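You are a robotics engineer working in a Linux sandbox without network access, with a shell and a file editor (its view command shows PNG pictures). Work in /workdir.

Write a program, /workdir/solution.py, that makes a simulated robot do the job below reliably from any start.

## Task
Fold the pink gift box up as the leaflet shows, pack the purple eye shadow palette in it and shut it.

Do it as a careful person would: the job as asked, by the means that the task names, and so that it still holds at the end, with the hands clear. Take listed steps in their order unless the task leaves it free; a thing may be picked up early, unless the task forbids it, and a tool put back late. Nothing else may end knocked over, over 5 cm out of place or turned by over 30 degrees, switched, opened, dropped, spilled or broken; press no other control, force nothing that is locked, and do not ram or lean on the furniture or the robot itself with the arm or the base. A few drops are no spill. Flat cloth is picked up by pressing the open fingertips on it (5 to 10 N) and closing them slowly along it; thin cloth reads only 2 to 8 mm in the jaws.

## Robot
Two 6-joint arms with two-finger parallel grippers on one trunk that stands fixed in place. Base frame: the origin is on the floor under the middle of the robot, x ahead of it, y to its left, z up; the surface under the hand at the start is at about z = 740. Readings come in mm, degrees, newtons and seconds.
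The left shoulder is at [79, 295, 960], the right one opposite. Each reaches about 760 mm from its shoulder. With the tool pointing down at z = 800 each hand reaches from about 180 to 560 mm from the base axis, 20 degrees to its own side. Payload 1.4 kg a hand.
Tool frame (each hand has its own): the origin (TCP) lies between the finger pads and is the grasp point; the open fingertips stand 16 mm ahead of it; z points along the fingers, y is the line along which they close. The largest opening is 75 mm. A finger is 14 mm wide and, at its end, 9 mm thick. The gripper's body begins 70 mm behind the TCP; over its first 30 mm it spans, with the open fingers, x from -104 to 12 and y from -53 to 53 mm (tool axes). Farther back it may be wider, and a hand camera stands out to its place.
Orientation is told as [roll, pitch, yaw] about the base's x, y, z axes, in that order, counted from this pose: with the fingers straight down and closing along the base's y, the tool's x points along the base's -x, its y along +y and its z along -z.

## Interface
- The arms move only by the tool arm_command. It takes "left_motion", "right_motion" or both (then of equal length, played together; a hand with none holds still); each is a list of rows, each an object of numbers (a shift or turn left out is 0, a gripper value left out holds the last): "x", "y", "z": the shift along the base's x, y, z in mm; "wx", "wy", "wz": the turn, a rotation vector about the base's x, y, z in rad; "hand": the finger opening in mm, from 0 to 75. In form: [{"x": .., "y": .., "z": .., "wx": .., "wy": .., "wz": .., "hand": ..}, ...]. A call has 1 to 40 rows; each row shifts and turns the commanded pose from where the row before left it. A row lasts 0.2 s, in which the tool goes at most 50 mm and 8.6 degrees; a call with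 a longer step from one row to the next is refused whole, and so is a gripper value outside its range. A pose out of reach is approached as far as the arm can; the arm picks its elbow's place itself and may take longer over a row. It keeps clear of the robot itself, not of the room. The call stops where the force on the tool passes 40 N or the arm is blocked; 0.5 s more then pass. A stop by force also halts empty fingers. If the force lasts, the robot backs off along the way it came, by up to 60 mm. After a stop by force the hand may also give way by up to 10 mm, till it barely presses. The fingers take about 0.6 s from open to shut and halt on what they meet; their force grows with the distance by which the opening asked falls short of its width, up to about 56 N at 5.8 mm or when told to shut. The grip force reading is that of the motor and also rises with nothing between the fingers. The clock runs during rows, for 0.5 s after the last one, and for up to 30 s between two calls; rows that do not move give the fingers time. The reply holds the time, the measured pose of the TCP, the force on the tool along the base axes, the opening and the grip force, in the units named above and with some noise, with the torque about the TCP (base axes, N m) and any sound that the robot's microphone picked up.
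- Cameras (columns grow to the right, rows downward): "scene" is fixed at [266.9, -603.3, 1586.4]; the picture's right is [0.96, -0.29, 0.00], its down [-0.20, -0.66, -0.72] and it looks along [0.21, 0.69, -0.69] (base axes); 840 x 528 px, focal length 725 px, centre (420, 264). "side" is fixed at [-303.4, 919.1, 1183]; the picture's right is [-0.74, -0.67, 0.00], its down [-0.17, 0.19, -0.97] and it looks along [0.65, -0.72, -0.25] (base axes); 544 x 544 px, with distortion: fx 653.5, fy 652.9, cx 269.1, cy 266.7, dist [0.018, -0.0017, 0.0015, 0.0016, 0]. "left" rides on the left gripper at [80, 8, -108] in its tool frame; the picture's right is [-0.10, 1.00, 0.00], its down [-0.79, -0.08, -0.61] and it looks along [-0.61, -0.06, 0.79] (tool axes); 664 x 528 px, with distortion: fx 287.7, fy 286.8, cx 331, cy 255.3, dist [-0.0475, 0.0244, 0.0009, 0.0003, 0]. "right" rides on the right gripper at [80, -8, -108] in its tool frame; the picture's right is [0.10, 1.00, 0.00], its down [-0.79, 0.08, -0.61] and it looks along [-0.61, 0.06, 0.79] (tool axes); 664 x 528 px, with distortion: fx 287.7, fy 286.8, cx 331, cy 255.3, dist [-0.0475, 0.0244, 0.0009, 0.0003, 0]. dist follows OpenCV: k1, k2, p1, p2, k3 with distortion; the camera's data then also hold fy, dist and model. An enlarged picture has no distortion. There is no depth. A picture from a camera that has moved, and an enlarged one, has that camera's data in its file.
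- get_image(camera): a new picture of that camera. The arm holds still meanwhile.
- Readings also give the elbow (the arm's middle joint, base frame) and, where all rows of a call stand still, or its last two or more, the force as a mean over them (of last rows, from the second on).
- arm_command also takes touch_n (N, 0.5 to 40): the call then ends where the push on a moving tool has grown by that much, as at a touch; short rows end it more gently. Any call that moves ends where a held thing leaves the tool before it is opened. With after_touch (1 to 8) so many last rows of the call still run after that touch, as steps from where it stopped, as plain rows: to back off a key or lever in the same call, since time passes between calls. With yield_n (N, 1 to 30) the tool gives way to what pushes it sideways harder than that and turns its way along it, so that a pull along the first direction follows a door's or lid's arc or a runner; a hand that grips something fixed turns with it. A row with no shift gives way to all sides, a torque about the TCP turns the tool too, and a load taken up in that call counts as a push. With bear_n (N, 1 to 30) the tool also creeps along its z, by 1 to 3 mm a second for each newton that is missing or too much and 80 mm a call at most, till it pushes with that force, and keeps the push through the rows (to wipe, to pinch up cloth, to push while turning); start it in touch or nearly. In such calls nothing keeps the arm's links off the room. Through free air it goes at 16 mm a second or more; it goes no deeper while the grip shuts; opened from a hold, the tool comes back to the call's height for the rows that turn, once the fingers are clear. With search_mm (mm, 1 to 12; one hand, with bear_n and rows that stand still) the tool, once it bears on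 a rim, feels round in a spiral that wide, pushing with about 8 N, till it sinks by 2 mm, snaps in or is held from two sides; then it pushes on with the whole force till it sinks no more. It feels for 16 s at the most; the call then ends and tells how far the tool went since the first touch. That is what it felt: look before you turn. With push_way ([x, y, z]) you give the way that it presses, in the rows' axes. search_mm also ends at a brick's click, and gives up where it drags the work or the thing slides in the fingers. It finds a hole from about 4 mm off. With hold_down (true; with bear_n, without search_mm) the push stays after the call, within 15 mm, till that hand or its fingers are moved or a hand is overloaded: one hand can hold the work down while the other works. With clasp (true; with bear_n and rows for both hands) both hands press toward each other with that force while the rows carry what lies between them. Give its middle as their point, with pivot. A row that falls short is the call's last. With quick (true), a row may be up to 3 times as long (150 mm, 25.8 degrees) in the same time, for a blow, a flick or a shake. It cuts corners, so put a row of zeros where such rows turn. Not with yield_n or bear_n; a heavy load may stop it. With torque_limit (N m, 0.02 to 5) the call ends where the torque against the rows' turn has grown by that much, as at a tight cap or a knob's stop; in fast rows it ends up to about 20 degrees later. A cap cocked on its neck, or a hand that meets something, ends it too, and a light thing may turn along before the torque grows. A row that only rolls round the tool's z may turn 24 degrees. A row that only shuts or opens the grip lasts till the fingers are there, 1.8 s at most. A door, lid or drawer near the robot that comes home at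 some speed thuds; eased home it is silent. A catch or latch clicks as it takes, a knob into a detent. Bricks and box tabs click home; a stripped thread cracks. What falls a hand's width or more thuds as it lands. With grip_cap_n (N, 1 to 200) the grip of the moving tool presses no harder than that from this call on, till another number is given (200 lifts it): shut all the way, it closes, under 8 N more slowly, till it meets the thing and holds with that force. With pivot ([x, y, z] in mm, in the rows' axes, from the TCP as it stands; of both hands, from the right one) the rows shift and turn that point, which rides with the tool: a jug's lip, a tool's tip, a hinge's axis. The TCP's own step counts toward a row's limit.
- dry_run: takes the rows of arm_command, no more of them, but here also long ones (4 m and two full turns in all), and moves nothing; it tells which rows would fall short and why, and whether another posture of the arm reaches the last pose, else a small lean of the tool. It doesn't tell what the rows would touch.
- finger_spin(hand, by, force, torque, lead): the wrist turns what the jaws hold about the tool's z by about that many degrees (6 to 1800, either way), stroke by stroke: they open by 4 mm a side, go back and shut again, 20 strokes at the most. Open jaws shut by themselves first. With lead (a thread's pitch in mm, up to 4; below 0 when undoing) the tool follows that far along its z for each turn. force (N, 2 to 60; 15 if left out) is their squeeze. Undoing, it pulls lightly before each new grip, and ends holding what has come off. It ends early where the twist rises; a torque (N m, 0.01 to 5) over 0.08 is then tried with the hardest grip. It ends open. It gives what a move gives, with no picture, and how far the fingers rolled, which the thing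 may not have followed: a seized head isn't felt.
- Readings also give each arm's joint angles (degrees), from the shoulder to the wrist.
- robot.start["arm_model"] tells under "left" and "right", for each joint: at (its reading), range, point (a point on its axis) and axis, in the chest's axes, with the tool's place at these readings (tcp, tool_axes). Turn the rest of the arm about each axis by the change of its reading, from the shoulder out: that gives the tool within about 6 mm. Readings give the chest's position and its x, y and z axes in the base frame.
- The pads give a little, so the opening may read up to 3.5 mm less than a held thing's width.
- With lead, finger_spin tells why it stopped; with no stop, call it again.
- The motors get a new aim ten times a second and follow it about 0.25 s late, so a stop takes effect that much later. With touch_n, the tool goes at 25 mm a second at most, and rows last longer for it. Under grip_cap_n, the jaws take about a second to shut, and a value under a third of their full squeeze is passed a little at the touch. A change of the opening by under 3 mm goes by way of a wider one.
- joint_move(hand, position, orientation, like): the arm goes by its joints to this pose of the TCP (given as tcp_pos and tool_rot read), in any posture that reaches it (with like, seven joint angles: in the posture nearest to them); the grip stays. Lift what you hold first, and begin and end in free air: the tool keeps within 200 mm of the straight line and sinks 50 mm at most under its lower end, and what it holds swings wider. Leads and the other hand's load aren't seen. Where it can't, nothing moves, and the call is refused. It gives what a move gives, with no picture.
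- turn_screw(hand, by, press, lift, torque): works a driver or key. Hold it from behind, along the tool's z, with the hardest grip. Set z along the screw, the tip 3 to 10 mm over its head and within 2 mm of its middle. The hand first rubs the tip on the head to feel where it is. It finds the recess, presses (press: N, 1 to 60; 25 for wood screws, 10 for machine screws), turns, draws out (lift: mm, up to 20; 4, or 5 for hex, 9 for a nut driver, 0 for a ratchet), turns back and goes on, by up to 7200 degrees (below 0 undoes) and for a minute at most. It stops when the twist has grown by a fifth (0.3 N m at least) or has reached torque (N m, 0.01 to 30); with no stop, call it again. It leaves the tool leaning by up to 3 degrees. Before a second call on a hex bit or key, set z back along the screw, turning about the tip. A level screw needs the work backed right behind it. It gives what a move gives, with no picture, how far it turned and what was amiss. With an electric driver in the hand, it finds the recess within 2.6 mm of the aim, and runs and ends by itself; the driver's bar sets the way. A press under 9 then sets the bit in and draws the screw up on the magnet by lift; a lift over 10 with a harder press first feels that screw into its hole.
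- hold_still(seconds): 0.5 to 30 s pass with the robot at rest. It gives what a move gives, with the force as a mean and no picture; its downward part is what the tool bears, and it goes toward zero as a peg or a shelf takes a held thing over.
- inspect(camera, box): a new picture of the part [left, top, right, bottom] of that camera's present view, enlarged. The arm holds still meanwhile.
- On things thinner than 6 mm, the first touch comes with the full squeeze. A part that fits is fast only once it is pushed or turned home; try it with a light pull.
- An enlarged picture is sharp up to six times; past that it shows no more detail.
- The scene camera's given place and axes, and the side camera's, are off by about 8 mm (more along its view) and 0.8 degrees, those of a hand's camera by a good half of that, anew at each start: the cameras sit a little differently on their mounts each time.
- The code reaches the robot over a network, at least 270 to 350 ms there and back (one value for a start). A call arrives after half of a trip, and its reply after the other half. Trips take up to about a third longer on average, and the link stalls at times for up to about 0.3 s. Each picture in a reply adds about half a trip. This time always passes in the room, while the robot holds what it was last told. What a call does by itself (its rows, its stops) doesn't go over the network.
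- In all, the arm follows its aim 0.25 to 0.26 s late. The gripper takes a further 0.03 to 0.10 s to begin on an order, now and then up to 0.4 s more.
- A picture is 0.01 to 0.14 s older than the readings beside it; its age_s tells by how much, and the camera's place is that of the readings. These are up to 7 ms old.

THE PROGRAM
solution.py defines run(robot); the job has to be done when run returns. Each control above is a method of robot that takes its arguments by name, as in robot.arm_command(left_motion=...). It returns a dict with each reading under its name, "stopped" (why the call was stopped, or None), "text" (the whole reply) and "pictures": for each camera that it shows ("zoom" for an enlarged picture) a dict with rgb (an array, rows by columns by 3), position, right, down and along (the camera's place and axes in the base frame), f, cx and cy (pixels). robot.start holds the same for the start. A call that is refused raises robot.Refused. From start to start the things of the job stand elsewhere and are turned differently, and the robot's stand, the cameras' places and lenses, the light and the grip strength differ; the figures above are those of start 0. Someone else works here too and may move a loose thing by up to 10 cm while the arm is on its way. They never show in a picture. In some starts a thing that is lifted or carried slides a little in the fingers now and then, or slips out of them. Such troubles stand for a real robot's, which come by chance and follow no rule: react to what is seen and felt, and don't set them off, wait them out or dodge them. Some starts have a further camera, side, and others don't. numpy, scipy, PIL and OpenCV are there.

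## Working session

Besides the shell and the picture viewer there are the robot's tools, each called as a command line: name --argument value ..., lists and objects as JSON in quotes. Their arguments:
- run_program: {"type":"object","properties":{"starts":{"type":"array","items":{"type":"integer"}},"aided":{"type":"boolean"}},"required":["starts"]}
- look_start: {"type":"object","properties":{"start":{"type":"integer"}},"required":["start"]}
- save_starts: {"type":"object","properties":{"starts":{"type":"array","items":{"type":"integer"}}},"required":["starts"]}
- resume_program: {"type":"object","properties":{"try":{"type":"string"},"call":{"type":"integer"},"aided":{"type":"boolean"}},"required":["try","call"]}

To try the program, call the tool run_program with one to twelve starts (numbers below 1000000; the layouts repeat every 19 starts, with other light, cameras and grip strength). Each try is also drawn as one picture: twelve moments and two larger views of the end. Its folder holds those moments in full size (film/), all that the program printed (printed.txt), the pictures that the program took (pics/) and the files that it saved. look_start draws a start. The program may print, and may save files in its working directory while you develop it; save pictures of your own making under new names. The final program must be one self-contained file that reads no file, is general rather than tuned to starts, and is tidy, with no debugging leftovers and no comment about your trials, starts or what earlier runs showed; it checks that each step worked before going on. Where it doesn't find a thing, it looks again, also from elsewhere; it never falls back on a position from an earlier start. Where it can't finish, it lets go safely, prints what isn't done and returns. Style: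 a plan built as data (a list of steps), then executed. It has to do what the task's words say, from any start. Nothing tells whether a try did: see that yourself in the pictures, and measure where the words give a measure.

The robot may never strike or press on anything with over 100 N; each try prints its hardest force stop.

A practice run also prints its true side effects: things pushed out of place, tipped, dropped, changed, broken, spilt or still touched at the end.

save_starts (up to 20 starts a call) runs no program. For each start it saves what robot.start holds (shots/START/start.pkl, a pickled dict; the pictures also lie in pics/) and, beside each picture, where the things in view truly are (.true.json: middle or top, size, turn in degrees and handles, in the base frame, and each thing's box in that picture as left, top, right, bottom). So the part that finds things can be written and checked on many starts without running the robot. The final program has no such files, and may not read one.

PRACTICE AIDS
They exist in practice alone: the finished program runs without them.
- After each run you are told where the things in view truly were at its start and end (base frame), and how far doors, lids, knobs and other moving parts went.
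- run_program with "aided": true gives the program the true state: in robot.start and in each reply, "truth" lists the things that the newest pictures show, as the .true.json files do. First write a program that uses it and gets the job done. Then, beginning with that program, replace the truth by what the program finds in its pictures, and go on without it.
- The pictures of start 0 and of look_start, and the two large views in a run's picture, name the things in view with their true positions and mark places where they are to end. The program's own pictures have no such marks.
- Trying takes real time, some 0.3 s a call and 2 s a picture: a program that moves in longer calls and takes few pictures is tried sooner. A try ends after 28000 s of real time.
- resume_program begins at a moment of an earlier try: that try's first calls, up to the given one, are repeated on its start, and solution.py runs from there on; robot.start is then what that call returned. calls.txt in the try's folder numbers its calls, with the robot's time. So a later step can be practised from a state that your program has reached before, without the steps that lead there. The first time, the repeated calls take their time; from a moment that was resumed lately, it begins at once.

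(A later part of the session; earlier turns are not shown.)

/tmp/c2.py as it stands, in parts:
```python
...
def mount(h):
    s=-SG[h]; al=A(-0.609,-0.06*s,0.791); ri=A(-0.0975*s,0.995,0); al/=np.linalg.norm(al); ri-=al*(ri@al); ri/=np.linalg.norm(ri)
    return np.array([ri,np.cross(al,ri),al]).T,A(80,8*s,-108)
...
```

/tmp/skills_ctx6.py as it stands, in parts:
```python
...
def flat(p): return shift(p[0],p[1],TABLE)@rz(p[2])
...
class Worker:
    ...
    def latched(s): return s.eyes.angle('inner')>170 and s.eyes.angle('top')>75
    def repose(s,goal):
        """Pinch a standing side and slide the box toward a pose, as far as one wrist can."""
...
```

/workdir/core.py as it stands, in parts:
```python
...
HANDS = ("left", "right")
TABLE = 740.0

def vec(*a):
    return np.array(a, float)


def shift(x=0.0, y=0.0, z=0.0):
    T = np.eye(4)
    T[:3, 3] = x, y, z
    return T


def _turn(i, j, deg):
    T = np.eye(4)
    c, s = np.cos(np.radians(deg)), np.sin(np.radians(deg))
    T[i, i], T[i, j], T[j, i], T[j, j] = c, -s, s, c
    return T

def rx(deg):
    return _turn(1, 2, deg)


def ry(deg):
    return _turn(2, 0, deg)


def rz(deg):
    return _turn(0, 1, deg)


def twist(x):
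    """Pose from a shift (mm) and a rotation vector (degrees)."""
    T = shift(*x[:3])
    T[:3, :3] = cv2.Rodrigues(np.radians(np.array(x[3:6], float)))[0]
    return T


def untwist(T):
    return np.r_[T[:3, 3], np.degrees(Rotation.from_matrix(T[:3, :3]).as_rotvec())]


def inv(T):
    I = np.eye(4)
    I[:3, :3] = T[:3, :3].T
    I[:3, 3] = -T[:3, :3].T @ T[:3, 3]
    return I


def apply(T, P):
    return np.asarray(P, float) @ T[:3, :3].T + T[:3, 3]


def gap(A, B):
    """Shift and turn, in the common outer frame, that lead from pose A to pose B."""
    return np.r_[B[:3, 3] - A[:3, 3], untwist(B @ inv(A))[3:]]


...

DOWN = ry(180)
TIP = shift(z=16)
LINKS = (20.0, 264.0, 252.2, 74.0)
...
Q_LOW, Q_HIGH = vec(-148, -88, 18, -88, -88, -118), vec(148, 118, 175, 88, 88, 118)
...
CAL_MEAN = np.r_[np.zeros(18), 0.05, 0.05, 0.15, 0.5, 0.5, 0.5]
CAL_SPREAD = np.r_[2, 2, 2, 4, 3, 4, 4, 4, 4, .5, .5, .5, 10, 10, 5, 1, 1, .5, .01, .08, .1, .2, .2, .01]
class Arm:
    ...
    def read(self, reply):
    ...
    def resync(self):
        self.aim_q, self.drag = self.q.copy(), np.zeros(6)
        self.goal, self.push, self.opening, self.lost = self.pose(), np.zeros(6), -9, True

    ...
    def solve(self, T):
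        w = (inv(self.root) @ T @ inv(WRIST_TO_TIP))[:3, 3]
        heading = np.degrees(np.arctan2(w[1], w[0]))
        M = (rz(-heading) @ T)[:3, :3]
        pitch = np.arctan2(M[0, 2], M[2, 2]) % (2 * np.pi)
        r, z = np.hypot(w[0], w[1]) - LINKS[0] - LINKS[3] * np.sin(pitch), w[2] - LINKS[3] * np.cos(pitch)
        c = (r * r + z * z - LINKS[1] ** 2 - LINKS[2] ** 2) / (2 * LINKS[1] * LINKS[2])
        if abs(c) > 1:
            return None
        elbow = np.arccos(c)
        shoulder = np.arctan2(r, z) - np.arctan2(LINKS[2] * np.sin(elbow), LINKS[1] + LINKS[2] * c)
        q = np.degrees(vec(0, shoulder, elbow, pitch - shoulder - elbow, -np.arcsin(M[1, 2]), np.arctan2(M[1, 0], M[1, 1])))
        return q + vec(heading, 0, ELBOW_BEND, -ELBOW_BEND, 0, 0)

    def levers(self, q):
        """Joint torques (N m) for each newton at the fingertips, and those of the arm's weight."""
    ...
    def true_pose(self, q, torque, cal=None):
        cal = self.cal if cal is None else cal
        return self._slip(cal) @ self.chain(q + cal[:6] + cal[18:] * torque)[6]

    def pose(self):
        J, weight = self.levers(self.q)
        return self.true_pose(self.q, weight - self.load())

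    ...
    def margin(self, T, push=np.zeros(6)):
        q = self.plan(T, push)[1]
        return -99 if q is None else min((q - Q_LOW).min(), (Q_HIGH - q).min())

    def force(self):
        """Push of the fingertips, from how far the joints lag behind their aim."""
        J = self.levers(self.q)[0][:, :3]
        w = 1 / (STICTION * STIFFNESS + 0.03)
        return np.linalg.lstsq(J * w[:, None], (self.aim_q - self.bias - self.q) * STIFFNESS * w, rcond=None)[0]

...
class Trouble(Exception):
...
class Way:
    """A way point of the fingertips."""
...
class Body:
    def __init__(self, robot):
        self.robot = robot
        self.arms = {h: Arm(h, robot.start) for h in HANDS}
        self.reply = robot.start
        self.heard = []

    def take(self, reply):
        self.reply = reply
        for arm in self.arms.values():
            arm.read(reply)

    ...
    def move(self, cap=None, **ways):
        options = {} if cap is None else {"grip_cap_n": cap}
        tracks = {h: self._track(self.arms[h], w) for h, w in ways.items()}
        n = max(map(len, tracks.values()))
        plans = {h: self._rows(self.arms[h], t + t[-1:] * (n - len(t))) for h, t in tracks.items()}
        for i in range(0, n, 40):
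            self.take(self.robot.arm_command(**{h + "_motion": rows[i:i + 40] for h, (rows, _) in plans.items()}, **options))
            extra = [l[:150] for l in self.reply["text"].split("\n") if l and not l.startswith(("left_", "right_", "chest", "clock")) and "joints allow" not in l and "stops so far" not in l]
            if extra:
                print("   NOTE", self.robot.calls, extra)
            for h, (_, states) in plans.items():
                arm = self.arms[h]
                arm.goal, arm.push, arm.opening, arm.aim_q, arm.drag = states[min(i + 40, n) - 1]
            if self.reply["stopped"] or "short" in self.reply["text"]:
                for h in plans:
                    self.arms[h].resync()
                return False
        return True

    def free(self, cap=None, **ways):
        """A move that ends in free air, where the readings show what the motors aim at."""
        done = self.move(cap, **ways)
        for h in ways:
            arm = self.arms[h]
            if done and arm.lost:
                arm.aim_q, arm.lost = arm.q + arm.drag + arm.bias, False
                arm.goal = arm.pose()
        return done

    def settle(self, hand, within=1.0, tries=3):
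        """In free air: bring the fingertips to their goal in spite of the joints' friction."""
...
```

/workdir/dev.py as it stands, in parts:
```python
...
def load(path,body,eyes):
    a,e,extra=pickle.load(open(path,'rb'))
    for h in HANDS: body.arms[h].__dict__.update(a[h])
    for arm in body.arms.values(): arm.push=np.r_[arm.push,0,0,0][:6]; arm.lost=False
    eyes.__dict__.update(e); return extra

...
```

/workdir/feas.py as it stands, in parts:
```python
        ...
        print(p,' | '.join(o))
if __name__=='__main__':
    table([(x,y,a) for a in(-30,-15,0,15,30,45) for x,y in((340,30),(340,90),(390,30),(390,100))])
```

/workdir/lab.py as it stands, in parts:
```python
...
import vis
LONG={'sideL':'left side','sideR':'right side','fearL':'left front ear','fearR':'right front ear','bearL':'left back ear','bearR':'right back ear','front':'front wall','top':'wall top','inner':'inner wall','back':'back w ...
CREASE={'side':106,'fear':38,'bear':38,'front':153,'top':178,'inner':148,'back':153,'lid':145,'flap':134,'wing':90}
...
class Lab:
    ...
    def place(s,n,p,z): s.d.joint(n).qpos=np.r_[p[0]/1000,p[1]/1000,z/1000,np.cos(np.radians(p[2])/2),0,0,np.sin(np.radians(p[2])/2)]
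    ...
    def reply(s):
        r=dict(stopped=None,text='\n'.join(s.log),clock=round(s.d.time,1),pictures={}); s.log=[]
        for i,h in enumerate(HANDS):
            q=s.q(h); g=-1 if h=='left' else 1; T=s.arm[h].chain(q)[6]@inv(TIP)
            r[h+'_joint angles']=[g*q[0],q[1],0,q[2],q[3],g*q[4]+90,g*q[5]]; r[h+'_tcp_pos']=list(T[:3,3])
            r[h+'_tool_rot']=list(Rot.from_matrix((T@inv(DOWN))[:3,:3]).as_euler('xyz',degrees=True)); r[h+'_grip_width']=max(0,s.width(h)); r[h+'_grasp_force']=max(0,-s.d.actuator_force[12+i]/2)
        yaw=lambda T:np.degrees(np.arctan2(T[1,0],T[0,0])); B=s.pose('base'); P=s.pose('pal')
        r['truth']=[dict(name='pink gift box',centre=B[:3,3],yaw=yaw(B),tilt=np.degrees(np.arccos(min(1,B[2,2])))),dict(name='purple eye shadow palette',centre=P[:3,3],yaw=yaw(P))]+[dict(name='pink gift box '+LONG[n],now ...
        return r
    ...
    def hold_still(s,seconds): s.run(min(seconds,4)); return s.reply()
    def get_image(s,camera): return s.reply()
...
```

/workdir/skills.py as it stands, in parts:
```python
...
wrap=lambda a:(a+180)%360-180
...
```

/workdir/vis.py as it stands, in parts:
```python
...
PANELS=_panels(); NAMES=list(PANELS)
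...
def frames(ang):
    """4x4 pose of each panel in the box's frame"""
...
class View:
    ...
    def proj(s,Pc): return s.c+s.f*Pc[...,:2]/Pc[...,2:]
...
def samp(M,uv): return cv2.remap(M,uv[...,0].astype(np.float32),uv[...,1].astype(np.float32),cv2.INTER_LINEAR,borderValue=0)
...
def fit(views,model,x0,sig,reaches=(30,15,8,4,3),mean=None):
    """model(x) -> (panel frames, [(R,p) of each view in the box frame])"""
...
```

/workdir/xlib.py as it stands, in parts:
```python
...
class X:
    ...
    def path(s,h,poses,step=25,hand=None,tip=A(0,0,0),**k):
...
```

```bash
cd /workdir; mkdir -p old; cp core.py skills.py vis.py see.py dev.py old/; cat > /tmp/v1.py <<'E'
import sys; sys.path.insert(0,'/workdir')
from dev import *; import json,glob,time
from vis import *
CELL=4; AREA=(0,-300,900,600)
def ground(v,layer,z=742):
    x,y=np.meshgrid(np.arange(AREA[0],AREA[2],CELL),np.arange(AREA[1],AREA[3],CELL))
    P=(np.dstack([x,y,0*x+z])-v.p)@v.R
    return samp(layer,v.proj(P))*(P[...,2]>20)
def find(views):
    M=np.clip(sum(ground(v,v.S) for v in views),-1,1).astype(np.float32); n=55; best=(-1,)
    M=np.pad(M,n)
    for yaw in range(0,360,5):
        K=np.zeros((2*n+1,2*n+1),np.uint8)
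        for name in NAMES:
            p=apply(rz(yaw),[(x,y-45,0) for x,y in PANELS[name][3]])[:,:2]/CELL+n
            cv2.fillConvexPoly(K,np.round(p*16).astype(np.int32),1,shift=4)
        ring=cv2.dilate(K,np.ones((7,7)))-K
        _,score,_,at=cv2.minMaxLoc(cv2.matchTemplate(M,(K-ring.astype(np.float32)*.7)/K.sum(),cv2.TM_CCORR))
        best=max(best,(score,yaw,at))
    score,yaw,at=best
    return score,np.r_[vec(*at)*CELL+AREA[:2]-apply(rz(yaw),[0,45,0])[:2],yaw]
for n in range(19):
    st=pickle.load(open(f'shots/{n}/start.pkl','rb')); t0=time.time()
    T=[t for f in glob.glob(f'shots/{n}/pics/*.true.json') for t in (lambda d:d if isinstance(d,list) else d.get('things',d.get('truth')))(json.load(open(f))) if t['name']=='pink gift box'][0]; tr=vec(*T['centre'][:2],T['yaw'])
    o=[]
    for c in('scene','side','left'):
        v=View(st['pictures'][c]); sc,p=find([v]); d=p-tr; d[2]=wrap(d[2]); o.append('%s %.2f %s'%(c,sc,d.round()))
    print(n,*o,'%.1f'%(time.time()-t0))
E
python3 /tmp/v1.py
```

```text
Traceback (most recent call last):
  File "/tmp/v1.py", line 27, in <module>
    v=View(st['pictures'][c]); sc,p=find([v]); d=p-tr; d[2]=wrap(d[2]); o.append('%s %.2f %s'%(c,sc,d.round()))
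                                    ~~~~^^^^^
  File "/tmp/v1.py", line 18, in find
    _,score,_,at=cv2.minMaxLoc(cv2.matchTemplate(M,(K-ring.astype(np.float32)*.7)/K.sum(),cv2.TM_CCORR))
                               ~~~~~~~~~~~~~~~~~^^^^^^^^^^^^^^^^^^^^^^^^^^^^^^^^^^^^^^^^^^^^^^^^^^^^^^^
cv2.error: OpenCV(4.12.0) /io/opencv/modules/imgproc/src/templmatch.cpp:1168: error: (-215:Assertion failed) (depth == CV_8U || depth == CV_32F) && type == _templ.type() && _img.dims() <= 2 in function 'matchTemplate'
```

```bash
cd /workdir; sed -i 's|(K-ring.astype(np.float32)\*.7)/K.sum()|np.float32((K-.7*ring)/K.sum())|' /tmp/v1.py; python3 /tmp/v1.py
```

```text
0 scene 1.08 [-3.  6. -1.] side 0.96 [ 33. -14.  -1.] left 0.99 [ 5.  2. -1.] 1.1
1 scene 1.04 [ 0. 11. -3.] side 1.04 [0. 7. 2.] left 0.88 [-16.   7.   2.] 1.0
2 scene 0.95 [-14.  21.   0.] side 0.90 [-10.   1.   0.] left 0.93 [-5. 15. -5.] 1.0
3 scene 1.05 [-8. -2.  1.] side 0.68 [  0. -14.   1.] left 0.90 [-4.  2.  1.] 0.9
4 scene 0.97 [-2. 15.  1.] side 1.04 [-6.  3.  1.] left 0.85 [  2. -25.   1.] 1.2
5 scene 1.10 [  5. -10.   0.] side 1.06 [1. 2. 0.] left 1.05 [ 1. -6.  0.] 1.2
6 scene 0.80 [-2. -8.  1.] side 0.99 [-10.   0.   1.] left 1.00 [ 6. -8.  1.] 1.1
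7 scene 0.95 [-14.   6.   1.] side 1.02 [-2. -6.  1.] left 0.98 [ 18. -14.   1.] 1.1
8 scene 1.05 [4. 7. 2.] side 1.05 [8. 7. 2.] left 0.94 [19.  3.  7.] 1.0
9 scene 0.92 [ 1. -8. -2.] side 1.05 [  5. -12.  -2.] left 0.81 [-27. -12.  -2.] 1.0
10 scene 1.07 [-10.  10.   0.] side 1.03 [-10.  10.   0.] left 0.67 [-22.  -2.   0.] 1.1
11 scene 0.97 [-26. -22.  -3.] side 1.04 [-2.  2. -3.] left 0.88 [-2. -2. -3.] 0.8
12 scene 1.07 [15. -8. -2.] side 1.05 [ 7.  4. -2.] left 0.88 [-21.  -4.  -2.] 0.8
13 scene 0.86 [ -4. -13.   2.] side 1.08 [ 4. -9.  2.] left 1.02 [-3. -2. -3.] 1.0
14 scene 1.04 [-10.   7.  -2.] side 1.04 [10. -9. -2.] left 0.84 [  2. -17.  -2.] 0.9
15 scene 1.02 [ 11. -21.  -2.] side 0.99 [-1.  7. -2.] left 0.87 [-9. -1. -2.] 0.8
16 scene 1.01 [-11. -16.   1.] side 1.09 [ 5. -0.  1.] left 0.94 [ 16. -13.  -4.] 0.8
17 scene 1.03 [  1. -10.   0.] side 0.99 [-7. 22.  0.] left 0.90 [-15. -14.   0.] 0.8
18 scene 1.04 [13. 18.  1.] side 0.99 [ -3. -26.   1.] left 0.83 [-15. -30.   1.] 1.0
```

```bash
cd /workdir; for r in 023 031 032 036 038; do echo "== $r"; tail -n +5 runs/${r}_start7/solution.py; done; cat runs/038_start7/printed.txt | cut -c1-150 | head -40
```

```text
== 023
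  tr=Truth(robot,eyes.off,-3.5); w=Worker(body,tr)
  park=lambda h:w.travel(h,PARK[h])
  park('left'); robot.get_image(camera='scene'); p=robot.T['pal']
  w.carry('right',flat(vec(*p['centre'][:2],p['yaw'])+eyes.off)@shift(z=9-3.5),flat((505,-78,115))@shift(z=9-3.5)); park('right')
  w.repose(vec(360,100,-25)); tr.look()
  w.hold('right',(0,-125),(0,-20),P=15)
  for n in ('bearL','bearR'): tr.look(); w.ear('left',n,hold=10)
  w.unhold('right'); park('right'); tr.look(); w.repose(vec(340,40,15)); park('left'); park('right'); tr.look()
  w.hold('left',(30,150),(0,20),P=15)
  for n in ('fearL','fearR'): tr.look(); w.ear('right',n,hold=10)
  w.unhold('left'); park('left'); park('right'); robot.get_image(camera='scene'); print(robot.calls,robot.ang('sideL','sideR','fearL','fearR','bearL','bearR'))
== 031
  tr=Truth(robot,eyes.off,-3.5); w=Worker(body,tr)
  park=lambda h:w.travel(h,PARK[h])
  eyes.view('scene'); print(robot.ang('inner','top'),robot.box())
  w.verbose=0; w.repose(vec(375,110,-12)); eyes.view('scene')
  w.shovel('right',tr.angle('inner'),hold=10); eyes.view('scene'); eyes.view('right')
  w.verbose=1; w.roll('right',[max(0,robot.T[n]['now']) for n in('front','top','inner')],step=True); return
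  eyes.view('right'); park('right'); park('left'); eyes.view('scene'); print(robot.calls,robot.ang('front','top','inner','sideL','sideR'))
== 032
  tr=Truth(robot,eyes.off,-3.5); w=Worker(body,tr)
  park=lambda h:w.travel(h,PARK[h]); see=lambda:robot.get_image(camera='scene')
  see(); w.verbose=0
  for n in('sideL','sideR'): w.bend('left',n,tr.angle(n),to=146,hold=10,r=19)
  park('left'); see(); p=robot.T['pal']; print(robot.ang('sideL','sideR','fearL','fearR','bearL','bearR'))
  w.carry('right',flat(vec(*p['centre'][:2],p['yaw'])+eyes.off)@shift(z=9-3.5),flat((505,-78,115))@shift(z=9-3.5)); park('right')
  for _ in range(3):
    tr.look()
    done=w.repose(vec(340,40,15)); park('left'); park('right')
    if done: break
  see()
  for n in ('fearL','fearR'): tr.look(); w.ear('right',n,hold=6)
  park('left'); park('right'); see(); w.repose(vec(370,108,-13)); park('left'); park('right'); see()
  for n in ('bearL','bearR'): tr.look(); w.ear('left',n,hold=6)
  park('right'); see(); print(robot.calls,robot.box(),robot.ang('sideL','sideR','fearL','fearR','bearL','bearR')); w.verbose=1
  for _ in range(3):
    w.prise('left','inner',max(0,tr.angle('inner')),span0=73,tmax=27,first=32,top=42,hold=4,speed=30); park('left'); see()
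    if tr.angle('inner')>11: break
  w.shovel('right',tr.angle('inner'),hold=8); see(); print('SHOVELLED',robot.calls)
  w.roll('right',[max(0,robot.T[n]['now']) for n in('front','top','inner')],step=True)
== 036
  tr=Truth(robot,eyes.off,-3.5); w=Worker(body,tr)
  park=lambda h:w.travel(h,PARK[h]); see=lambda:robot.get_image(camera='scene')
  see(); A=lambda:[max(0,robot.T[n]['now']) for n in('front','top','inner')]
  for _ in range(3):
    w.prise('left','inner',max(0,tr.angle('inner')),span0=73,tmax=27,first=48,top=52,speed=30); park('left'); see()
    if tr.angle('inner')>11: break
  w.shovel('right',tr.angle('inner'),to=72,hold=5); park('left'); see(); print('SHOVELLED',robot.calls)
  w.nip('right',A()[0],A()[1]+A()[2],step=True); see(); print('NIPPED',robot.calls)
  if A()[1]>35: w.roll('right',A(),step=True)
  park('right'); park('left'); see(); print(robot.calls,robot.box(),robot.ang('front','top','inner','sideL','sideR','fearL','fearR'))
== 038
  tr=Truth(robot,eyes.off,-3.5); w=Worker(body,tr)
  park=lambda h:w.travel(h,PARK[h]); see=lambda:robot.get_image(camera='scene')
  see(); A=lambda:[max(0,robot.T[n]['now']) for n in('front','top','inner')]
  w.verbose=0
  for _ in range(3):
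    w.prise('left','inner',max(0,tr.angle('inner')),span0=73,tmax=27,first=48,top=52,speed=30); park('left'); see()
    if tr.angle('inner')>11: break
  w.shovel('right',tr.angle('inner'),to=72,hold=5); park('left'); see(); print('SHOVELLED',robot.calls,A())
  w.nip('right',A()[0],A()[1]+A()[2]); see(); print('NIPPED',robot.calls,A()); w.verbose=1
  if A()[1]>35: w.roll('right',A())
  park('left'); robot.get_image(camera='right'); robot.hold_still(seconds=15); print('ROLLED',robot.calls,A())
  if A()[2]>60:
    H=w.hinge('front'); G=w.grip_side('right',[H@shift(0,0,45)]); top=lambda y,z:H@shift(-5,y,z)@G
    for y in(0,):
      w.travel('right',top(y,60),0); body.settle('right')
      for P in(8,16,23):
        w.go('right',Way(top(y,45),(0,0,-P))); w.show('press',  'right',H,'inner')
      w.go('right',Way(top(y,45))); w.fly('right',Way(top(y,80))); w.show('free','right',H,'inner')
    w.travel('right',H@shift(-45,40,70)@G); robot.get_image(camera='right'); w.travel('right',H@shift(-30,80,60)@rz(30)@G); robot.get_image(camera='right')
  park('right'); see(); print(robot.calls,robot.box(),robot.ang('front','top','inner','sideL','sideR','fearL','fearR'))
SHOVELLED 179 [48.1, 3.6, 12.1]
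NIPPED 190 [36.3, 52.1, 8.2]
197 curl [-10.  -2.  45.] tilt -52 F [-4.  0. -0.] w 40.5 g 1 inner=12.7 fL=94.5 fR=98.4 sL=77.6 sR=74.3 top=53.0 front=84.8 
198 curl [-10.  -1.  30.] tilt -15 F [ 2. -0. -7.] w 33.0 g 3 inner=34.6 fL=89.3 fR=89.2 sL=89.6 sR=89.5 top=88.5 front=85.2 
201 curl [-6. -1.  4.] tilt 1 F [ 0. -0. -4.] w 28.4 g 5 inner=56.0 fL=90.0 fR=90.0 sL=90.0 sR=90.0 top=96.7 front=90.6 
202 clinch [-10.  -1.   7.] tilt -0 F [0. 0. 1.] w 21.0 g 8 inner=75.9 sL=89.7 top=87.0 front=88.4 [368.  89. -13.]
   NOTE 203 ['stopped in row 3 (right hand): the held thing left the tool; the commanded pose is now the measured one']
203 clinch [-7.  0.  9.] tilt -0 F [0. 0. 0.] w 13.1 g 0 inner=107.6 sL=89.6 top=70.3 front=89.6 [369.  94. -13.]
204 clinch [-8.  1.  9.] tilt -1 F [ 0.  0. -0.] w 9.3 g 5 inner=102.6 sL=89.6 top=77.4 front=89.6 [369.  94. -13.]
205 clinch [-9.  1.  9.] tilt -0 F [ 0. -0. -1.] w 13.5 g 0 inner=100.3 sL=89.6 top=78.5 front=89.4 [369.  93. -13.]
   NOTE 206 ['stopped in row 3 (right hand): the held thing left the tool; the commanded pose is now the measured one']
206 clinch [-8.  0.  8.] tilt -0 F [0. 0. 0.] w 12.7 g 0 inner=99.4 sL=89.5 top=79.5 front=89.4 [369.  93. -13.]
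   NOTE 207 ['heard: click, click']
207 clinch [-7.  1.  7.] tilt -0 F [ 0. -0. -1.] w 12.8 g 0 inner=98.4 sL=89.5 top=80.5 front=89.4 [369.  93. -13.]
209 free [-4.  0. 77.] tilt 0 F [0. 0. 1.] w 23.8 g 0 inner=98.4 sL=89.5 top=80.5 front=89.4 [369.  93. -13.]
ROLLED 212 [89.4, 80.5, 98.4]
217 press [-1. -1. 46.] tilt 1 F [ 0.  0. -9.] w 0.0 g 39 inner=98.4 top=80.6 front=89.5 [369.  93. -13.]
218 press [-3. -1. 47.] tilt 1 F [  0.   0. -18.] w 0.0 g 40 inner=98.1 top=80.8 front=89.5 [369.  93. -13.]
219 press [-4. -1. 47.] tilt 1 F [  1.   0. -25.] w 0.0 g 39 inner=94.0 top=85.0 front=90.0 [369.  93. -13.]
221 free [-4.  2. 79.] tilt -0 F [-0. -0.  1.] w 0.0 g 39 inner=93.9 top=85.1 front=89.3 [369.  94. -13.]
TROUBLE the right arm cannot reach [400.  80. 808.]
```

```bash
cd /workdir; python3 - <<'E'
s=open('core.py').read()
s=s.replace('''def vec(*a):
    return np.array(a, float)
''','''def vec(*a):
    return np.array(a, float)


def sind(deg):
    return np.sin(np.radians(deg))


def cosd(deg):
    return np.cos(np.radians(deg))


def wrap(deg):
    return (deg + 180) % 360 - 180
''')
s=s.replace('''DOWN = ry(180)
''','''def flat(p):
    """Pose on the table from (x, y, heading)."""
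    return shift(p[0], p[1], TABLE) @ rz(p[2])


def heading(v):
    return np.degrees(np.arctan2(v[1], v[0]))


DOWN = ry(180)
''')
s=s.replace("heading = np.degrees(np.arctan2(w[1], w[0]))\n        M = (rz(-heading)","bearing = heading(w)\n        M = (rz(-bearing)").replace("q + vec(heading, 0","q + vec(bearing, 0")
s=s.replace('''        return -99 if q is None else min((q - Q_LOW).min(), (Q_HIGH - q).min())
''','''        x, _, z = apply(T, self.mount[:3, 3])
        return -99 if q is None else min((q - Q_LOW).min(), (Q_HIGH - q).min(), max(x - 160, z - 960))
''')
s=s.replace('''            extra = [l[:150] for l in self.reply["text"].split("\\n") if l and not l.startswith(("left_", "right_", "chest", "clock")) and "joints allow" not in l and "stops so far" not in l]
            if extra:
                print("   NOTE", self.robot.calls, extra)
''','')
s=s.replace('''        self.reply = reply
        for arm''','''        self.reply = reply
        self.clicks += str(reply.get("heard")).count("click")
        for arm''').replace("        self.heard = []\n","        self.clicks = 0\n")
s=s.replace('''    def free(self''','''    def wait(self, seconds):
        self.take(self.robot.hold_still(seconds=seconds))

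    def free(self''')
open('core.py','w').write(s)
E
cat > see.py <<'E'
from core import *
from vis import *

MIDDLE = vec(0, 45, 0)
CENTRE = vec(350, 145)
CELL, AREA = 4, (0, -400, 900, 600)


def ground(view, layer, z=TABLE + 2):
    """A layer of a picture as seen from straight above."""
    x, y = np.meshgrid(np.arange(AREA[0], AREA[2], CELL), np.arange(AREA[1], AREA[3], CELL))
    P = (np.dstack([x, y, 0 * x + z]) - view.p) @ view.R
    return samp(layer, view.proj(P)) * (P[..., 2] > 20)


def match_blank(view):
    """Place of the flat blank anywhere on the table, and how well it fits."""
    n, best = 55, (-1,)
    plan = np.pad(ground(view, view.S).astype(np.float32), n)
    for yaw in range(0, 360, 5):
        shape = np.zeros((2 * n + 1, 2 * n + 1), np.uint8)
        for name in NAMES:
            corners = apply(rz(yaw), [vec(x, y, 0) - MIDDLE for x, y in PANELS[name][3]])[:, :2] / CELL + n
            cv2.fillConvexPoly(shape, np.round(corners * 16).astype(np.int32), 1, shift=4)
        ring = cv2.dilate(shape, np.ones((7, 7))) - shape
        _, score, _, at = cv2.minMaxLoc(cv2.matchTemplate(plan, np.float32((shape - 0.7 * ring) / shape.sum()), cv2.TM_CCORR))
        best = max(best, (score, yaw, at))
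    score, yaw, at = best
    return vec(*(vec(*at) * CELL + AREA[:2] - apply(rz(yaw), MIDDLE)[:2]), wrap(yaw)), score


class Eyes:
    def __init__(self, body):
        self.body, self.robot, self.arms = body, body.robot, body.arms
        self.box, self.angles, self.palette = None, {}, None
        self.fix = {h: np.eye(4) for h in HANDS}
        self.shots = []

    def base(self):
        return flat(self.box) @ shift(z=-3.5)

    def angle(self, name):
        return self.angles.get(name, 0.0)

    def view(self, camera, part=None, resting=False):
        reply = self.robot.inspect(camera=camera, box=part) if part else self.robot.get_image(camera=camera)
        view = View(reply["pictures"]["zoom" if part else camera])
        if camera in HANDS:
            arm = self.arms[camera]
            T = arm.pose() @ arm.camera() @ (self.fix[camera] if resting else np.eye(4))
            view.R, view.p = T[:3, :3], T[:3, 3]
        return view

    def find_blank(self, cameras=("scene", "left", "right")):
        for camera in cameras:
            box, score = match_blank(self.view(camera))
            if score > 0.7:
                self.box = box
                return True
        return False

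    def survey(self, hand, part=None):
        """Measure the hand camera's pose over the flat blank and keep it for the calibration."""
        arm, view, F = self.arms[hand], self.view(hand, part), frames({})
        guess = inv(flat(self.box)) @ arm.pose() @ arm.camera()
        model = lambda x: (F, [((guess @ twist(x))[:3, :3], (guess @ twist(x))[:3, 3])])
        x, info = fit([view], model, np.zeros(6), vec(15, 15, 15, 4, 4, 4), (70, 40, 30, 15, 8, 4, 3)[0 if part else 1:])
        if info["n"] > 60 and info["rms"] < 0.7:
            W = np.linalg.inv(np.linalg.cholesky(info["cov"] + np.diag(vec(.5, .5, .5, .15, .15, .15) ** 2)))
            self.shots.append((hand, arm.q.copy(), arm.levers(arm.q)[1], guess @ twist(x), W))
        return view

    def calibrate(self):
        arms, box0 = self.arms, self.box.copy()
        def split(x):
            return {h: CAL_MEAN + CAL_SPREAD * x[24 * i:24 * i + 24] for i, h in enumerate(HANDS)}, box0 + x[48:] * vec(20, 20, 5)
        def misses(x):
            cal, box = split(x)
            B = inv(flat(box))
            return [W @ untwist(inv(seen) @ B @ arms[h].true_pose(q, w, cal[h]) @ arms[h].camera(cal[h])) for h, q, w, seen, W in self.shots]
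        x0 = np.r_[np.concatenate([(arms[h].cal - CAL_MEAN) / CAL_SPREAD for h in HANDS]), 0, 0, 0]
        r = least_squares(lambda x: np.concatenate(misses(x) + [x]), x0, max_nfev=6)
        cal, self.box = split(r.x)
        for h in HANDS:
            arm = arms[h]
            q = arm.plan(arm.goal, arm.push)[0]
            arm.cal = cal[h]
            arm.goal = arm.true_pose(q, arm.levers(q)[1])
        return np.array([np.linalg.norm(m) for m in misses(r.x)])

    def look(self, *moved):
        self.views = [self.view(h, CROP, True) for h in HANDS]


CROP = [131, 10, 531, 328]
E
cat > skills.py <<'E'
from see import *
CARD=3.0; OTHER={'left':'right','right':'left'}
FLAPS={'sideR':((76.5,0),0,43),'sideL':((-76.5,0),180,43),'wingR':((72,163),0,35),'wingL':((-72,163),180,35),'flap':((0,202.5),90,34.2),'inner':((0,-103),-90,44),'front':((0,-56.6),-90,48),'back':((0,56.6),90,146)}
way=lambda a:vec(cosd(a),0,sind(a))
def stance(p,plates,lean=(0,0)):
    """Fingertips at p, their wide edge toward a heading, the hand leaning by a vector of degrees."""
    return twist(np.r_[p,-lean[1],lean[0],0])@rz(plates)@DOWN
REST={'left':shift(320,290,965)@rz(-72)@ry(-24)@DOWN,'right':shift(305,-215,965)@rz(76)@ry(-28)@DOWN}
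class Worker:
    def __init__(s,body,eyes): s.body,s.eyes,s.arms=body,eyes,body.arms
    def show(s,*a): pass
    def go(s,hand,*ways,cap=None): return s.body.move(cap,**{hand:list(ways)})
    def fly(s,hand,*ways,cap=None): return s.body.free(cap,**{hand:list(ways)})
    def both(s,cap=None,**ways):
        if not s.body.move(cap,**ways): raise Trouble('a move was stopped')
    def hinge(s,name):
        (x,y),turn,_=FLAPS[name]
        return s.eyes.base()@shift(x,y,CARD/2)@rz(turn)
    def grip_side(s,hand,poses,options=(90,-90)):
        arm=s.arms[hand]
        return max((rz(g)@DOWN for g in options),key=lambda G:min(arm.margin(T@G) for T in poses))
    def route(s,hand,T,opening=None):
        """Up, over (turning the wrist the way its range allows) and down to T."""
        arm=s.arms[hand]; a,b=arm.goal,T; Z=np.zeros(6); height=815 if s.eyes.angle('back')<10 else 900
        near=np.linalg.norm(gap(a,b)[:2])<25 and np.linalg.norm(gap(a,b)[3:])<40
        def top(P):
            for pull in np.arange(0,.3,.02):
                U=shift(*(arm.root[:2,3]-P[:2,3])*pull,max(0,height-P[2,3]))@P
                for out in(0,20,40,60):
                    if arm.margin(shift(out)@U)>1: return shift(out)@U
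            raise Trouble('no way for the %s arm'%hand)
        ways=[]
        if not near:
            a,b=top(a),top(b); qa,qb=arm.plan(a,Z)[0],arm.plan(b,Z)[0]
            ways=[Way(a,speed=150)]
            n=int(np.abs(qb-qa).max()//15)+1
            for u in np.arange(1,n+1)/n:
                q=qa+u*(qb-qa); ways.append(Way(top(arm.true_pose(q,arm.levers(q)[1])),opening=opening,speed=200))
        return ways+[Way(T,opening=opening,speed=120)]
    def travel(s,hand,T,opening=None):
        if not s.fly(hand,*s.route(hand,T,opening)): raise Trouble('the %s arm was stopped on its way'%hand)
    def rest(s):
        for h in sorted(HANDS,key=lambda h:-s.arms[h].goal[2,3]):
            if np.abs(gap(s.arms[h].goal,REST[h])).max()>.5: s.travel(h,REST[h],75)
    def look(s,*moved): s.rest(); s.eyes.look(*moved)
    def let_go(s):
        """Ease off, open the fingers and draw both hands back."""
        for h,arm in s.arms.items():
            T=arm.pose()
            if T[2,3]>900: continue
            s.go(h,Way(T,speed=100),Way(T,opening=min(75,arm.width+22),time=.6),cap=200)
            up=max((T@shift(z=-40),shift(z=40)@T,T@shift(z=-20)),key=lambda U:min(2,arm.margin(U)))
            s.fly(h,Way(up))
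    def drag(s,P=8):
        """Press the flat blank with closed fingertips and slide it to the middle of the workplace."""
        B=s.eyes.base(); d=np.r_[CENTRE-apply(B,MIDDLE)[:2],0]
        def options():
            for hand,arm in s.arms.items():
                for y in(0,78,150,-78):
                    p=apply(B,(0,y,CARD)); out=heading(p-arm.root[:3,3])
                    for lean in(0,12,24):
                        T=shift(*p)@rz(out)@ry(-lean)@DOWN
                        yield min(20,*[arm.margin(shift(*u*d+(0,0,z))@T) for u in(0,1) for z in(-15,60)])-lean/4-abs(y-40)/20,hand,T
        _,hand,T=max(options(),key=lambda o:o[0]); arm=s.arms[hand]; before=s.eyes.box
        s.travel(hand,shift(z=45)@T,0)
        if s.eyes.find_blank(('scene',)) and np.linalg.norm((s.eyes.box-before)[:2])>25: return
        for _ in range(2):
            s.both(**{hand:[Way(T),Way(T,(0,0,-P))]}); T[2,3]=arm.pose()[2,3]
        s.show('press',hand,B)
        pull=.45*P*d/np.linalg.norm(d)-(0,0,P)
        s.go(hand,Way(T,pull),Way(shift(*d)@T,pull)); s.show('dragged',hand,B); T=arm.pose()
        s.go(hand,Way(T,speed=100)); s.fly(hand,Way(shift(z=40)@T,speed=100))
    def survey(s,n=8):
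        """Look at the flat blank from many postures, to learn where the hands truly are."""
        pick=np.random.RandomState(1); s.eyes.shots=[]
        for hand,middle in(('left',(365,130)),('right',(365,50))):
            arm=s.arms[hand]; poses=[]
            while len(poses)<n:
                T=shift(*middle+pick.uniform(-70,70,2),pick.uniform(790,850))@rx(pick.uniform(-30,30))@ry(pick.uniform(-25,10))@rz(pick.uniform(-130,130))@DOWN
                camera=T@arm.mount; seen=camera[:2,3]-camera[:2,2]*(camera[2,3]-TABLE)/camera[2,2]*.6
                if arm.margin(T)>10 and camera[2,3]>850 and camera[0,3]>230 and np.linalg.norm(seen-CENTRE)<130: poses.append(T)
            for T in sorted(poses,key=lambda T:arm.solve(T)[5]):
                s.travel(hand,T,75); s.eyes.survey(hand)
            s.rest()
        s.eyes.calibrate(); s.rest()
        for hand in HANDS: s.eyes.survey(hand,CROP)
        return s.eyes.calibrate()
    def prise(s,hand,name,rest,P=22,P0=10,cap=15,fx=3,top=90,speed=50,span0=76,tmax=60,first=38):
        """One fingertip stands on the card, the other takes the flap's edge and rolls it up."""
        D=FLAPS[name][2]; H=s.hinge(name); arm=s.arms[hand]
        G=s.grip_side(hand,[H@ry(-t) for t in(0,min(42,tmax))])
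        span=lambda a,t,w,z=1.5:H@shift(a,0,z)@ry(-t)@shift(8+w/2)@G
        down=lambda p,x=0:H[:3,:3]@vec(x,0,-p); at=lambda x:apply(H,[x,0,1.5])
        edge=D*cosd(rest); a=edge-span0; lift=max(D*sind(rest)-1,0); w0=span0-1
        def hook(a,phi):
            E=vec(D*cosd(phi)+1.5*sind(phi)-a,D*sind(phi)-1.5*cosd(phi)-1.5); d=np.linalg.norm(E)
            t=min(tmax,heading(E)-np.degrees(np.arcsin(lift/d)))
            return t,E@(cosd(t),sind(t))-8
        s.travel(hand,span(a,-3,w0,12+lift),w0)
        s.both(**{hand:[Way(span(a,-3,w0,1),speed=30),Way(span(a,-3,w0,1),down(P0),at=at(a+22))]})
        s.go(hand,Way(span(a,-3,w0),down(P0),opening=0,at=at(a+22)),Way(span(a,-3,edge-8-a),down(P0),at=at(a+22),time=1.2),cap=7)
        for _ in range(2):
            if s.go(hand,Way(span(a,-3,edge-8-a),down(P,-fx),at=at(a+22)),Way(span(a,-3,edge-8-a),down(P,-fx),opening=0,at=at(a+22),time=.4),cap=cap): break
        s.show('shut',hand,H,name)
        if arm.width<span0-22: raise Trouble('the fingers missed the edge')
        a=edge-8-arm.width
        angles=np.linspace(3,first,4) if rest<5 else np.linspace(rest+3,top,6)
        s.go(hand,*[Way(span(a,*hook(a,phi)),down(P-max(0,phi-50)/10,-fx),at=at(a+2),speed=speed) for phi in angles]); s.show('roll',hand,H,name)
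        T=arm.pose()
        s.go(hand,Way(arm.goal,arm.push,opening=75),Way(T,speed=100),cap=200)
        s.fly(hand,Way(shift(z=25)@T,speed=100),Way(span(-25,0,75,55),speed=100))
    def crease(s,hand,name,rest,to,hold=8,a=-50,P=20,tilt=20,spot=26):
        """One fingertip stands on the card while the other draws the half-raised flap over toward it."""
        D=FLAPS[name][2]; H=s.hinge(name); arm=s.arms[hand]; R=H[:3,:3]; a=max(a,D*cosd(rest)-76)
        G=s.grip_side(hand,[H@shift(a+30,0,1.5)@ry(-t) for t in(0,tilt)])
        span=lambda t,w,z=1.5:H@shift(a,0,z)@ry(-t)@shift(8+w/2)@G
        def draw(phi,clear=0,**k):
            t=np.interp(phi,(min(rest,65),min(rest,65)+35),(3,tilt)); foot=-1.5*way(phi+90)-vec(a,0,1.5)
            r=min(D,-(foot@way(t+90))/(way(phi)@way(t+90))); w=min(75,max((foot+x*way(phi))@way(t) for x in(r,D))-8+clear)
            share=np.interp(phi,(90,160),(0,.25))
            return Way(span(t,w),R@vec(-1,0,-P),opening=round(w),at=apply(H,[a+2+share*(w+6),0,1.5]),**k)
        start=draw(rest,14)
        s.travel(hand,shift(z=D+8)@start.T,start.opening)
        s.both(cap=200,**{hand:[Way(start.T,speed=50),start]})
        s.both(**{hand:[draw(phi,time=.6) for phi in np.linspace(rest,to,7)]}); s.show('over',hand,H,name)
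        s.body.wait(hold); back=.58*to
        s.go(hand,*[draw(phi,time=.4) for phi in np.linspace(to,back,4)[1:]],draw(back,12,time=.4))
        T=draw(back,12).T; s.go(hand,Way(T,speed=100)); s.fly(hand,Way(T@shift(z=-48),speed=100))
    def fold(s,name,to):
        rest=max(0,s.eyes.angle(name))
        if rest<45: s.prise('left',name,rest)
        else: s.crease('left',name,rest,to)
    def hover(s,hand,xy,lean):
        """Closed fingertips come to stand just over a point of the blank."""
        B=s.eyes.base(); arm=s.arms[hand]
        T=max((B@stance((*xy,CARD+1),h,lean) for h in(0,180)),key=arm.margin)
        s.travel(hand,shift(z=10)@T,0); return T
    def shut(s,hand,T,start):
        """Close the fingers gently on a standing piece of card."""
        s.go(hand,Way(T,opening=start),Way(T,opening=9,time=.8),Way(T,opening=0,time=.4),cap=200)
    def ear_poses(s,B,name,side=87):
        sx,sy=(1 if name[-1]=='R' else -1),(1 if name[0]=='b' else -1)
        H=B@shift(sx*76.5,sy*53.2,CARD/2)@ry(sx*(90-side))
        return lambda psi,g,z=19:H@rz(sy*(90+sx*psi))@shift(52 if g and sy>0 else 42,0,z)@rz(g)@DOWN
    def ear(s,name,to,hold=7):
        """Pinch the ear and turn it in with the wrist, while the other hand holds the blank."""
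        hand='left' if name[0]=='b' else 'right'; other=OTHER[hand]; arm=s.arms[hand]; B=s.eyes.base(); pose=s.ear_poses(B,name); rest=s.eyes.angle(name)+2
        out=shift(*B[:3,0]*(1 if name[-1]=='R' else -1)*32*sind(87-s.eyes.angle('side'+name[-1])))
        g=max((0,180),key=lambda g:min(arm.margin(pose(p,g)) for p in np.linspace(rest,to,9)))
        K=s.hover(other,*(((0,-120),(0,-20)) if name[0]=='b' else((25,150),(0,20))))
        s.travel(hand,out@pose(rest,g,58),36); s.body.settle(hand,2)
        s.shut(hand,out@pose(rest,g),36); s.show('pinch',hand,B,name,'side'+name[-1])
        s.both(**{other:[Way(K,speed=40),Way(K,(0,0,-12))],hand:[Way(out@pose(rest,g),time=1.2),Way(pose(rest,g))]+[Way(pose(p,g),speed=100) for p in np.linspace(rest+18,to,9)]}); s.show('bent',hand,B,name,'side'+name[-1]); s.show('holder',other,B)
        s.body.wait(hold); back=.58*to+3
        s.go(hand,*[Way(pose(p,g),speed=100) for p in np.linspace(to-10,back,5)])
        s.body.free(**{other:[Way(K,speed=100),Way(shift(z=10)@K)],hand:[Way(pose(back,g),opening=26,time=.6),Way(pose(back,g,58),speed=100)]})
    def lift_inner(s):
        s.prise('left','inner',max(0,s.eyes.angle('inner')+s.eyes.angle('top')),span0=73,tmax=27,first=48,top=52,speed=30)
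    def shovel(s,hand='right',to=72,hold=5,t=50):
        """One fingertip goes under the lifted inner wall and raises the whole front."""
        H=s.hinge('front'); arm=s.arms[hand]; other=OTHER[hand]; R=H[:3,:3]; curl=s.eyes.angle('inner')+s.eyes.angle('top')
        G=s.grip_side(hand,[H@shift(x,0,z)@ry(t) for x,z in((100,10),(0,70))])
        tip=lambda x,z,**k:Way(H@shift(x,0,z)@ry(t)@shift(-27)@G,**k)
        def arc(a,m,**k):
            g=a+curl+.6*m; p=43.1*way(a)+6.6*way(a+.3*m)+18*way(g)-1.5*way(g+90)
            return tip(p[0],max(p[2],5),push=R@way(a+90+.4*(g-a))*11.6*m/np.interp(g,(35,50,130),(85,67,63)),**k)
        K=s.hover(other,(0,2),(0,25)); P=vec(0,0,-20)
        s.travel(hand,tip(106,14).T,54); s.body.settle(hand,1.5)
        s.both(**{other:[Way(K,speed=40),Way(K,P)],hand:[tip(103,4.6,push=(0,0,-2))]}); s.show('holder',other,s.eyes.base())
        W=[tip(76,4.6,push=R@vec(-1,0,-1),time=.8)]+[arc(a,min(a,.425*a+7.5),time=.6) for a in np.linspace(8,to,9)]
        s.both(**{hand:W,other:[Way(K,P-w.push[:3]*vec(.4,.4,0),time=w.time) for w in W]}); s.show('up',hand,H,'inner','fearL','fearR')
        s.body.wait(hold); rest=.575*(to-13)
        s.both(**{hand:[arc(a,a-rest,time=.6) for a in np.linspace(to,rest,4)[1:]],other:[Way(K,P,time=1.8)]})
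        s.body.free(**{hand:[Way(shift(*R@vec(45,0,8))@arm.goal,speed=100)],other:[Way(K,speed=100),Way(shift(z=10)@K)]})
    def nip(s,hand='right',to=116,hold=5,deep=-1,P=20):
        """Pinch the inner wall together with the narrow top strip, and bend the strip's own crease."""
        H=s.hinge('front'); R=H[:3,:3]; arm=s.arms[hand]; front=s.eyes.angle('front'); d=front+s.eyes.angle('top')+s.eyes.angle('inner')
        G=s.grip_side(hand,[H@shift(35,0,z)@ry(90-d) for d,z in((d,30),(100,15))])@shift(8)
        pin=lambda a,d,r=0:H@shift(*43.1*way(a))@ry(90-d)@shift(z=r-deep)@G
        turn=lambda a,d,p,**k:Way(pin(a,d),R@vec(.1*p,0,-p),moment=-H[:3,1]*20*p,**k)
        to=next((t for t in range(to,90,-2) if arm.margin(pin(12,t),turn(12,t,P).push)>2),90)
        s.travel(hand,pin(front,d,56),32); s.go(hand,Way(pin(front,d,16))); s.body.settle(hand)
        s.shut(hand,pin(front,d),32); s.show('pinch',hand,H,'inner')
        if arm.width<.7: raise Trouble('the fingers missed the inner wall')
        s.both(**{hand:[turn(front-8,d+6,.6*P)]+[turn(a,t,p,speed=70) for a,t,p in zip((25,15,10,10),np.linspace(d+15,to,4),(.8*P,P,P,.8*P))]}); s.show('bent %d'%to,hand,H,'inner')
        s.body.wait(hold); d=min(front+58,102)
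        s.go(hand,Way(pin(front-4,d),(0,0,-1),speed=70),Way(pin(front-4,d),opening=40,time=.6))
        s.fly(hand,Way(pin(front,d,56),speed=100))
    def roll(s,hand='right',spot=26,h=29,wall=85,last=135,lean=4,leave=112):
        """One fingertip backs the front wall, the other curls the inner wall over, and they close on both."""
        H=s.hinge('front'); other=OTHER[hand]; R=H[:3,:3]; N='inner','fearL','fearR','sideL','sideR'; top0=s.eyes.angle('top'); start=top0+s.eyes.angle('inner')
        G=s.grip_side(hand,[H@shift(x,0,z)@ry(t) for x,z,t in((50,40,50),(0,15,0))])
        cross=lambda p,f:p[0]*f[2]-p[2]*f[0]; P=vec(0,0,-20)
        grip=lambda A,t,w:H@shift(*A)@ry(t)@shift(w/2)@G
        def touch(a,curl):
            top=top0+(88-top0)*min(1,max(0,curl-start)/45)
            return 43.1*way(a)+6.6*way(a+top)+spot*way(a+curl)-1.5*way(a+curl+90)
        def both_tips(A,t,w,fA,fB,time=.5): return Way(grip(A,t,w),np.r_[R@(fA+fB),R@np.cross(way(180-t)*w/2,fA-fB)],opening=round(w),time=time)
        def held(W): s.both(**{hand:W,other:[Way(K,P-w.push[:3]*vec(.4,.4,0),time=w.time) for w in W]}); s.show('curl',hand,H,*N)
        back=lambda x,z:vec(x,0,z)+40*way(128)
        def hold(a,M):
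            B=h*way(a)-1.5*way(a+90); A=B+40*way(128); share=np.interp(a,(74,85),(0,.8))
            return both_tips(A,52,40,way(a+start+90)*(1-share)*M/55,vec(-1,0,-.2)*share*M/h,.7)
        def curled(curl):
            A=touch(wall,curl); d=A-h*way(wall)+1.5*way(wall+90); t=max(lean,heading((-d[0],d[2]))); w=(d@way(wall+90))/cosd(t-90+wall)
            fA=way(wall+curl+90)*min(1,(curl-start)/50)*230/spot; n=max(0,190-cross(A,fA))/((A-w*way(180-t))@way(wall))
            return both_tips(A,t,w,fA,n*(way(wall+90)-way(wall)*np.interp(curl,(95,120),(.2,.55))))
        s.travel(hand,grip(back(72,25),52,40),40); s.body.settle(hand,1.5)
        K=s.hover(other,(0,2),(0,25)); s.both(cap=200,**{other:[Way(K,speed=40),Way(K,P)]})
        held([Way(grip(back(44,24),52,40),time=.8),hold(64,70),hold(74,135),hold(wall,190)])
        held([curled(c) for c in np.linspace(start+8,leave,5)])
        s.go(other,Way(K,speed=100)); s.fly(other,Way(K@shift(z=-50)),Way(shift(*R@vec(-50,0,0))@K@shift(z=-50),speed=150))
        s.go(hand,*[curled(c) for c in np.linspace(leave,last,3)[1:]],Way(H@shift(-12,0,8)@G,(0,0,-5),moment=-H[:3,1]*100,opening=30,time=.8)); s.show('curl',hand,H,*N)
        s.clinch(hand,H,G)
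    def clinch(s,hand,H,G,widths=(20,13,9,13,9,13)):
        arm=s.arms[hand]
        for w in widths:
            s.go(hand,Way(H@shift(1.5-max(w,9.6)/2,0,6)@G,opening=w,time=.8))
        s.show('clinch',hand,H,'inner')
        s.go(hand,Way(arm.goal,opening=24,time=1)); s.fly(hand,Way(shift(z=70)@arm.goal))
    def reroll(s,hand='right'):
        """The front stands and its inner wall hangs over the ears: close the fingers on both."""
        H=s.hinge('front'); G=s.grip_side(hand,[H@shift(-20,0,z) for z in(6,80)])
        at=lambda x,z,w,p=0,M=0,**k:Way(H@shift(x,0,z)@G,(0,0,-p),moment=-H[:3,1]*M,opening=w,**k)
        s.travel(hand,at(-11,65,36).T,36); s.body.settle(hand)
        s.both(cap=200,**{hand:[at(-11,30,36),at(-12,22,32,7,100,time=.8),at(-12,8,30,5,100,time=.8)]})
        s.clinch(hand,H,G)
    def crest(s,hand='right',P=23):
        H=s.hinge('front'); G=s.grip_side(hand,[H@shift(0,0,45)]); top=lambda z:H@shift(-5,0,z)@G
        s.travel(hand,top(60),0); s.body.settle(hand)
        s.go(hand,Way(top(45),speed=40),Way(top(45),(0,0,-P),time=2.4)); s.show('press',hand,H,'inner')
        s.go(hand,Way(top(45),speed=100)); s.fly(hand,Way(top(80)))
E
python3 - <<'E'
o=open('/workdir/old/skills.py').read()
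a=o.index("    def lid_push(s"); b=o.index("    def latched(s")
t=o[a:b].replace("; way=lambda a:vec(cosd(a),0,sind(a))","").replace(",height=900","")
t=t.replace("if hold: s.body.take(s.body.robot.hold_still(seconds=hold))","s.body.wait(hold)").replace("s.body.take(rb.hold_still(seconds=8))","s.body.wait(8)")
t=t.replace("def raise_lid(s,hand,flap,to=55,hold=3,flex=10):","def raise_lid(s,hand='left',to=55,hold=3,flex=10):").replace("N='back','lid','flap','bearL','bearR'\n        at=","N='back','lid','flap','bearL','bearR'; flap=s.eyes.angle('flap')\n        at=")
t=t.replace("s.go(hand,*s.shut(at(0,flap)@G,40),cap=200)","s.shut(hand,at(0,flap)@G,40)")
t=t.replace("s.eyes.angle('lid')<7","s.body.robot.T['lid']['now']<7")
t=t.replace("def stand_back(s,hand,back,lid,hold=8):","def stand_back(s,hand='left',hold=8):").replace("N='back','lid','flap','bearL','bearR'\n        far=","N='back','lid','flap','bearL','bearR'; back,lid=map(s.eyes.angle,N[:2])\n        far=")
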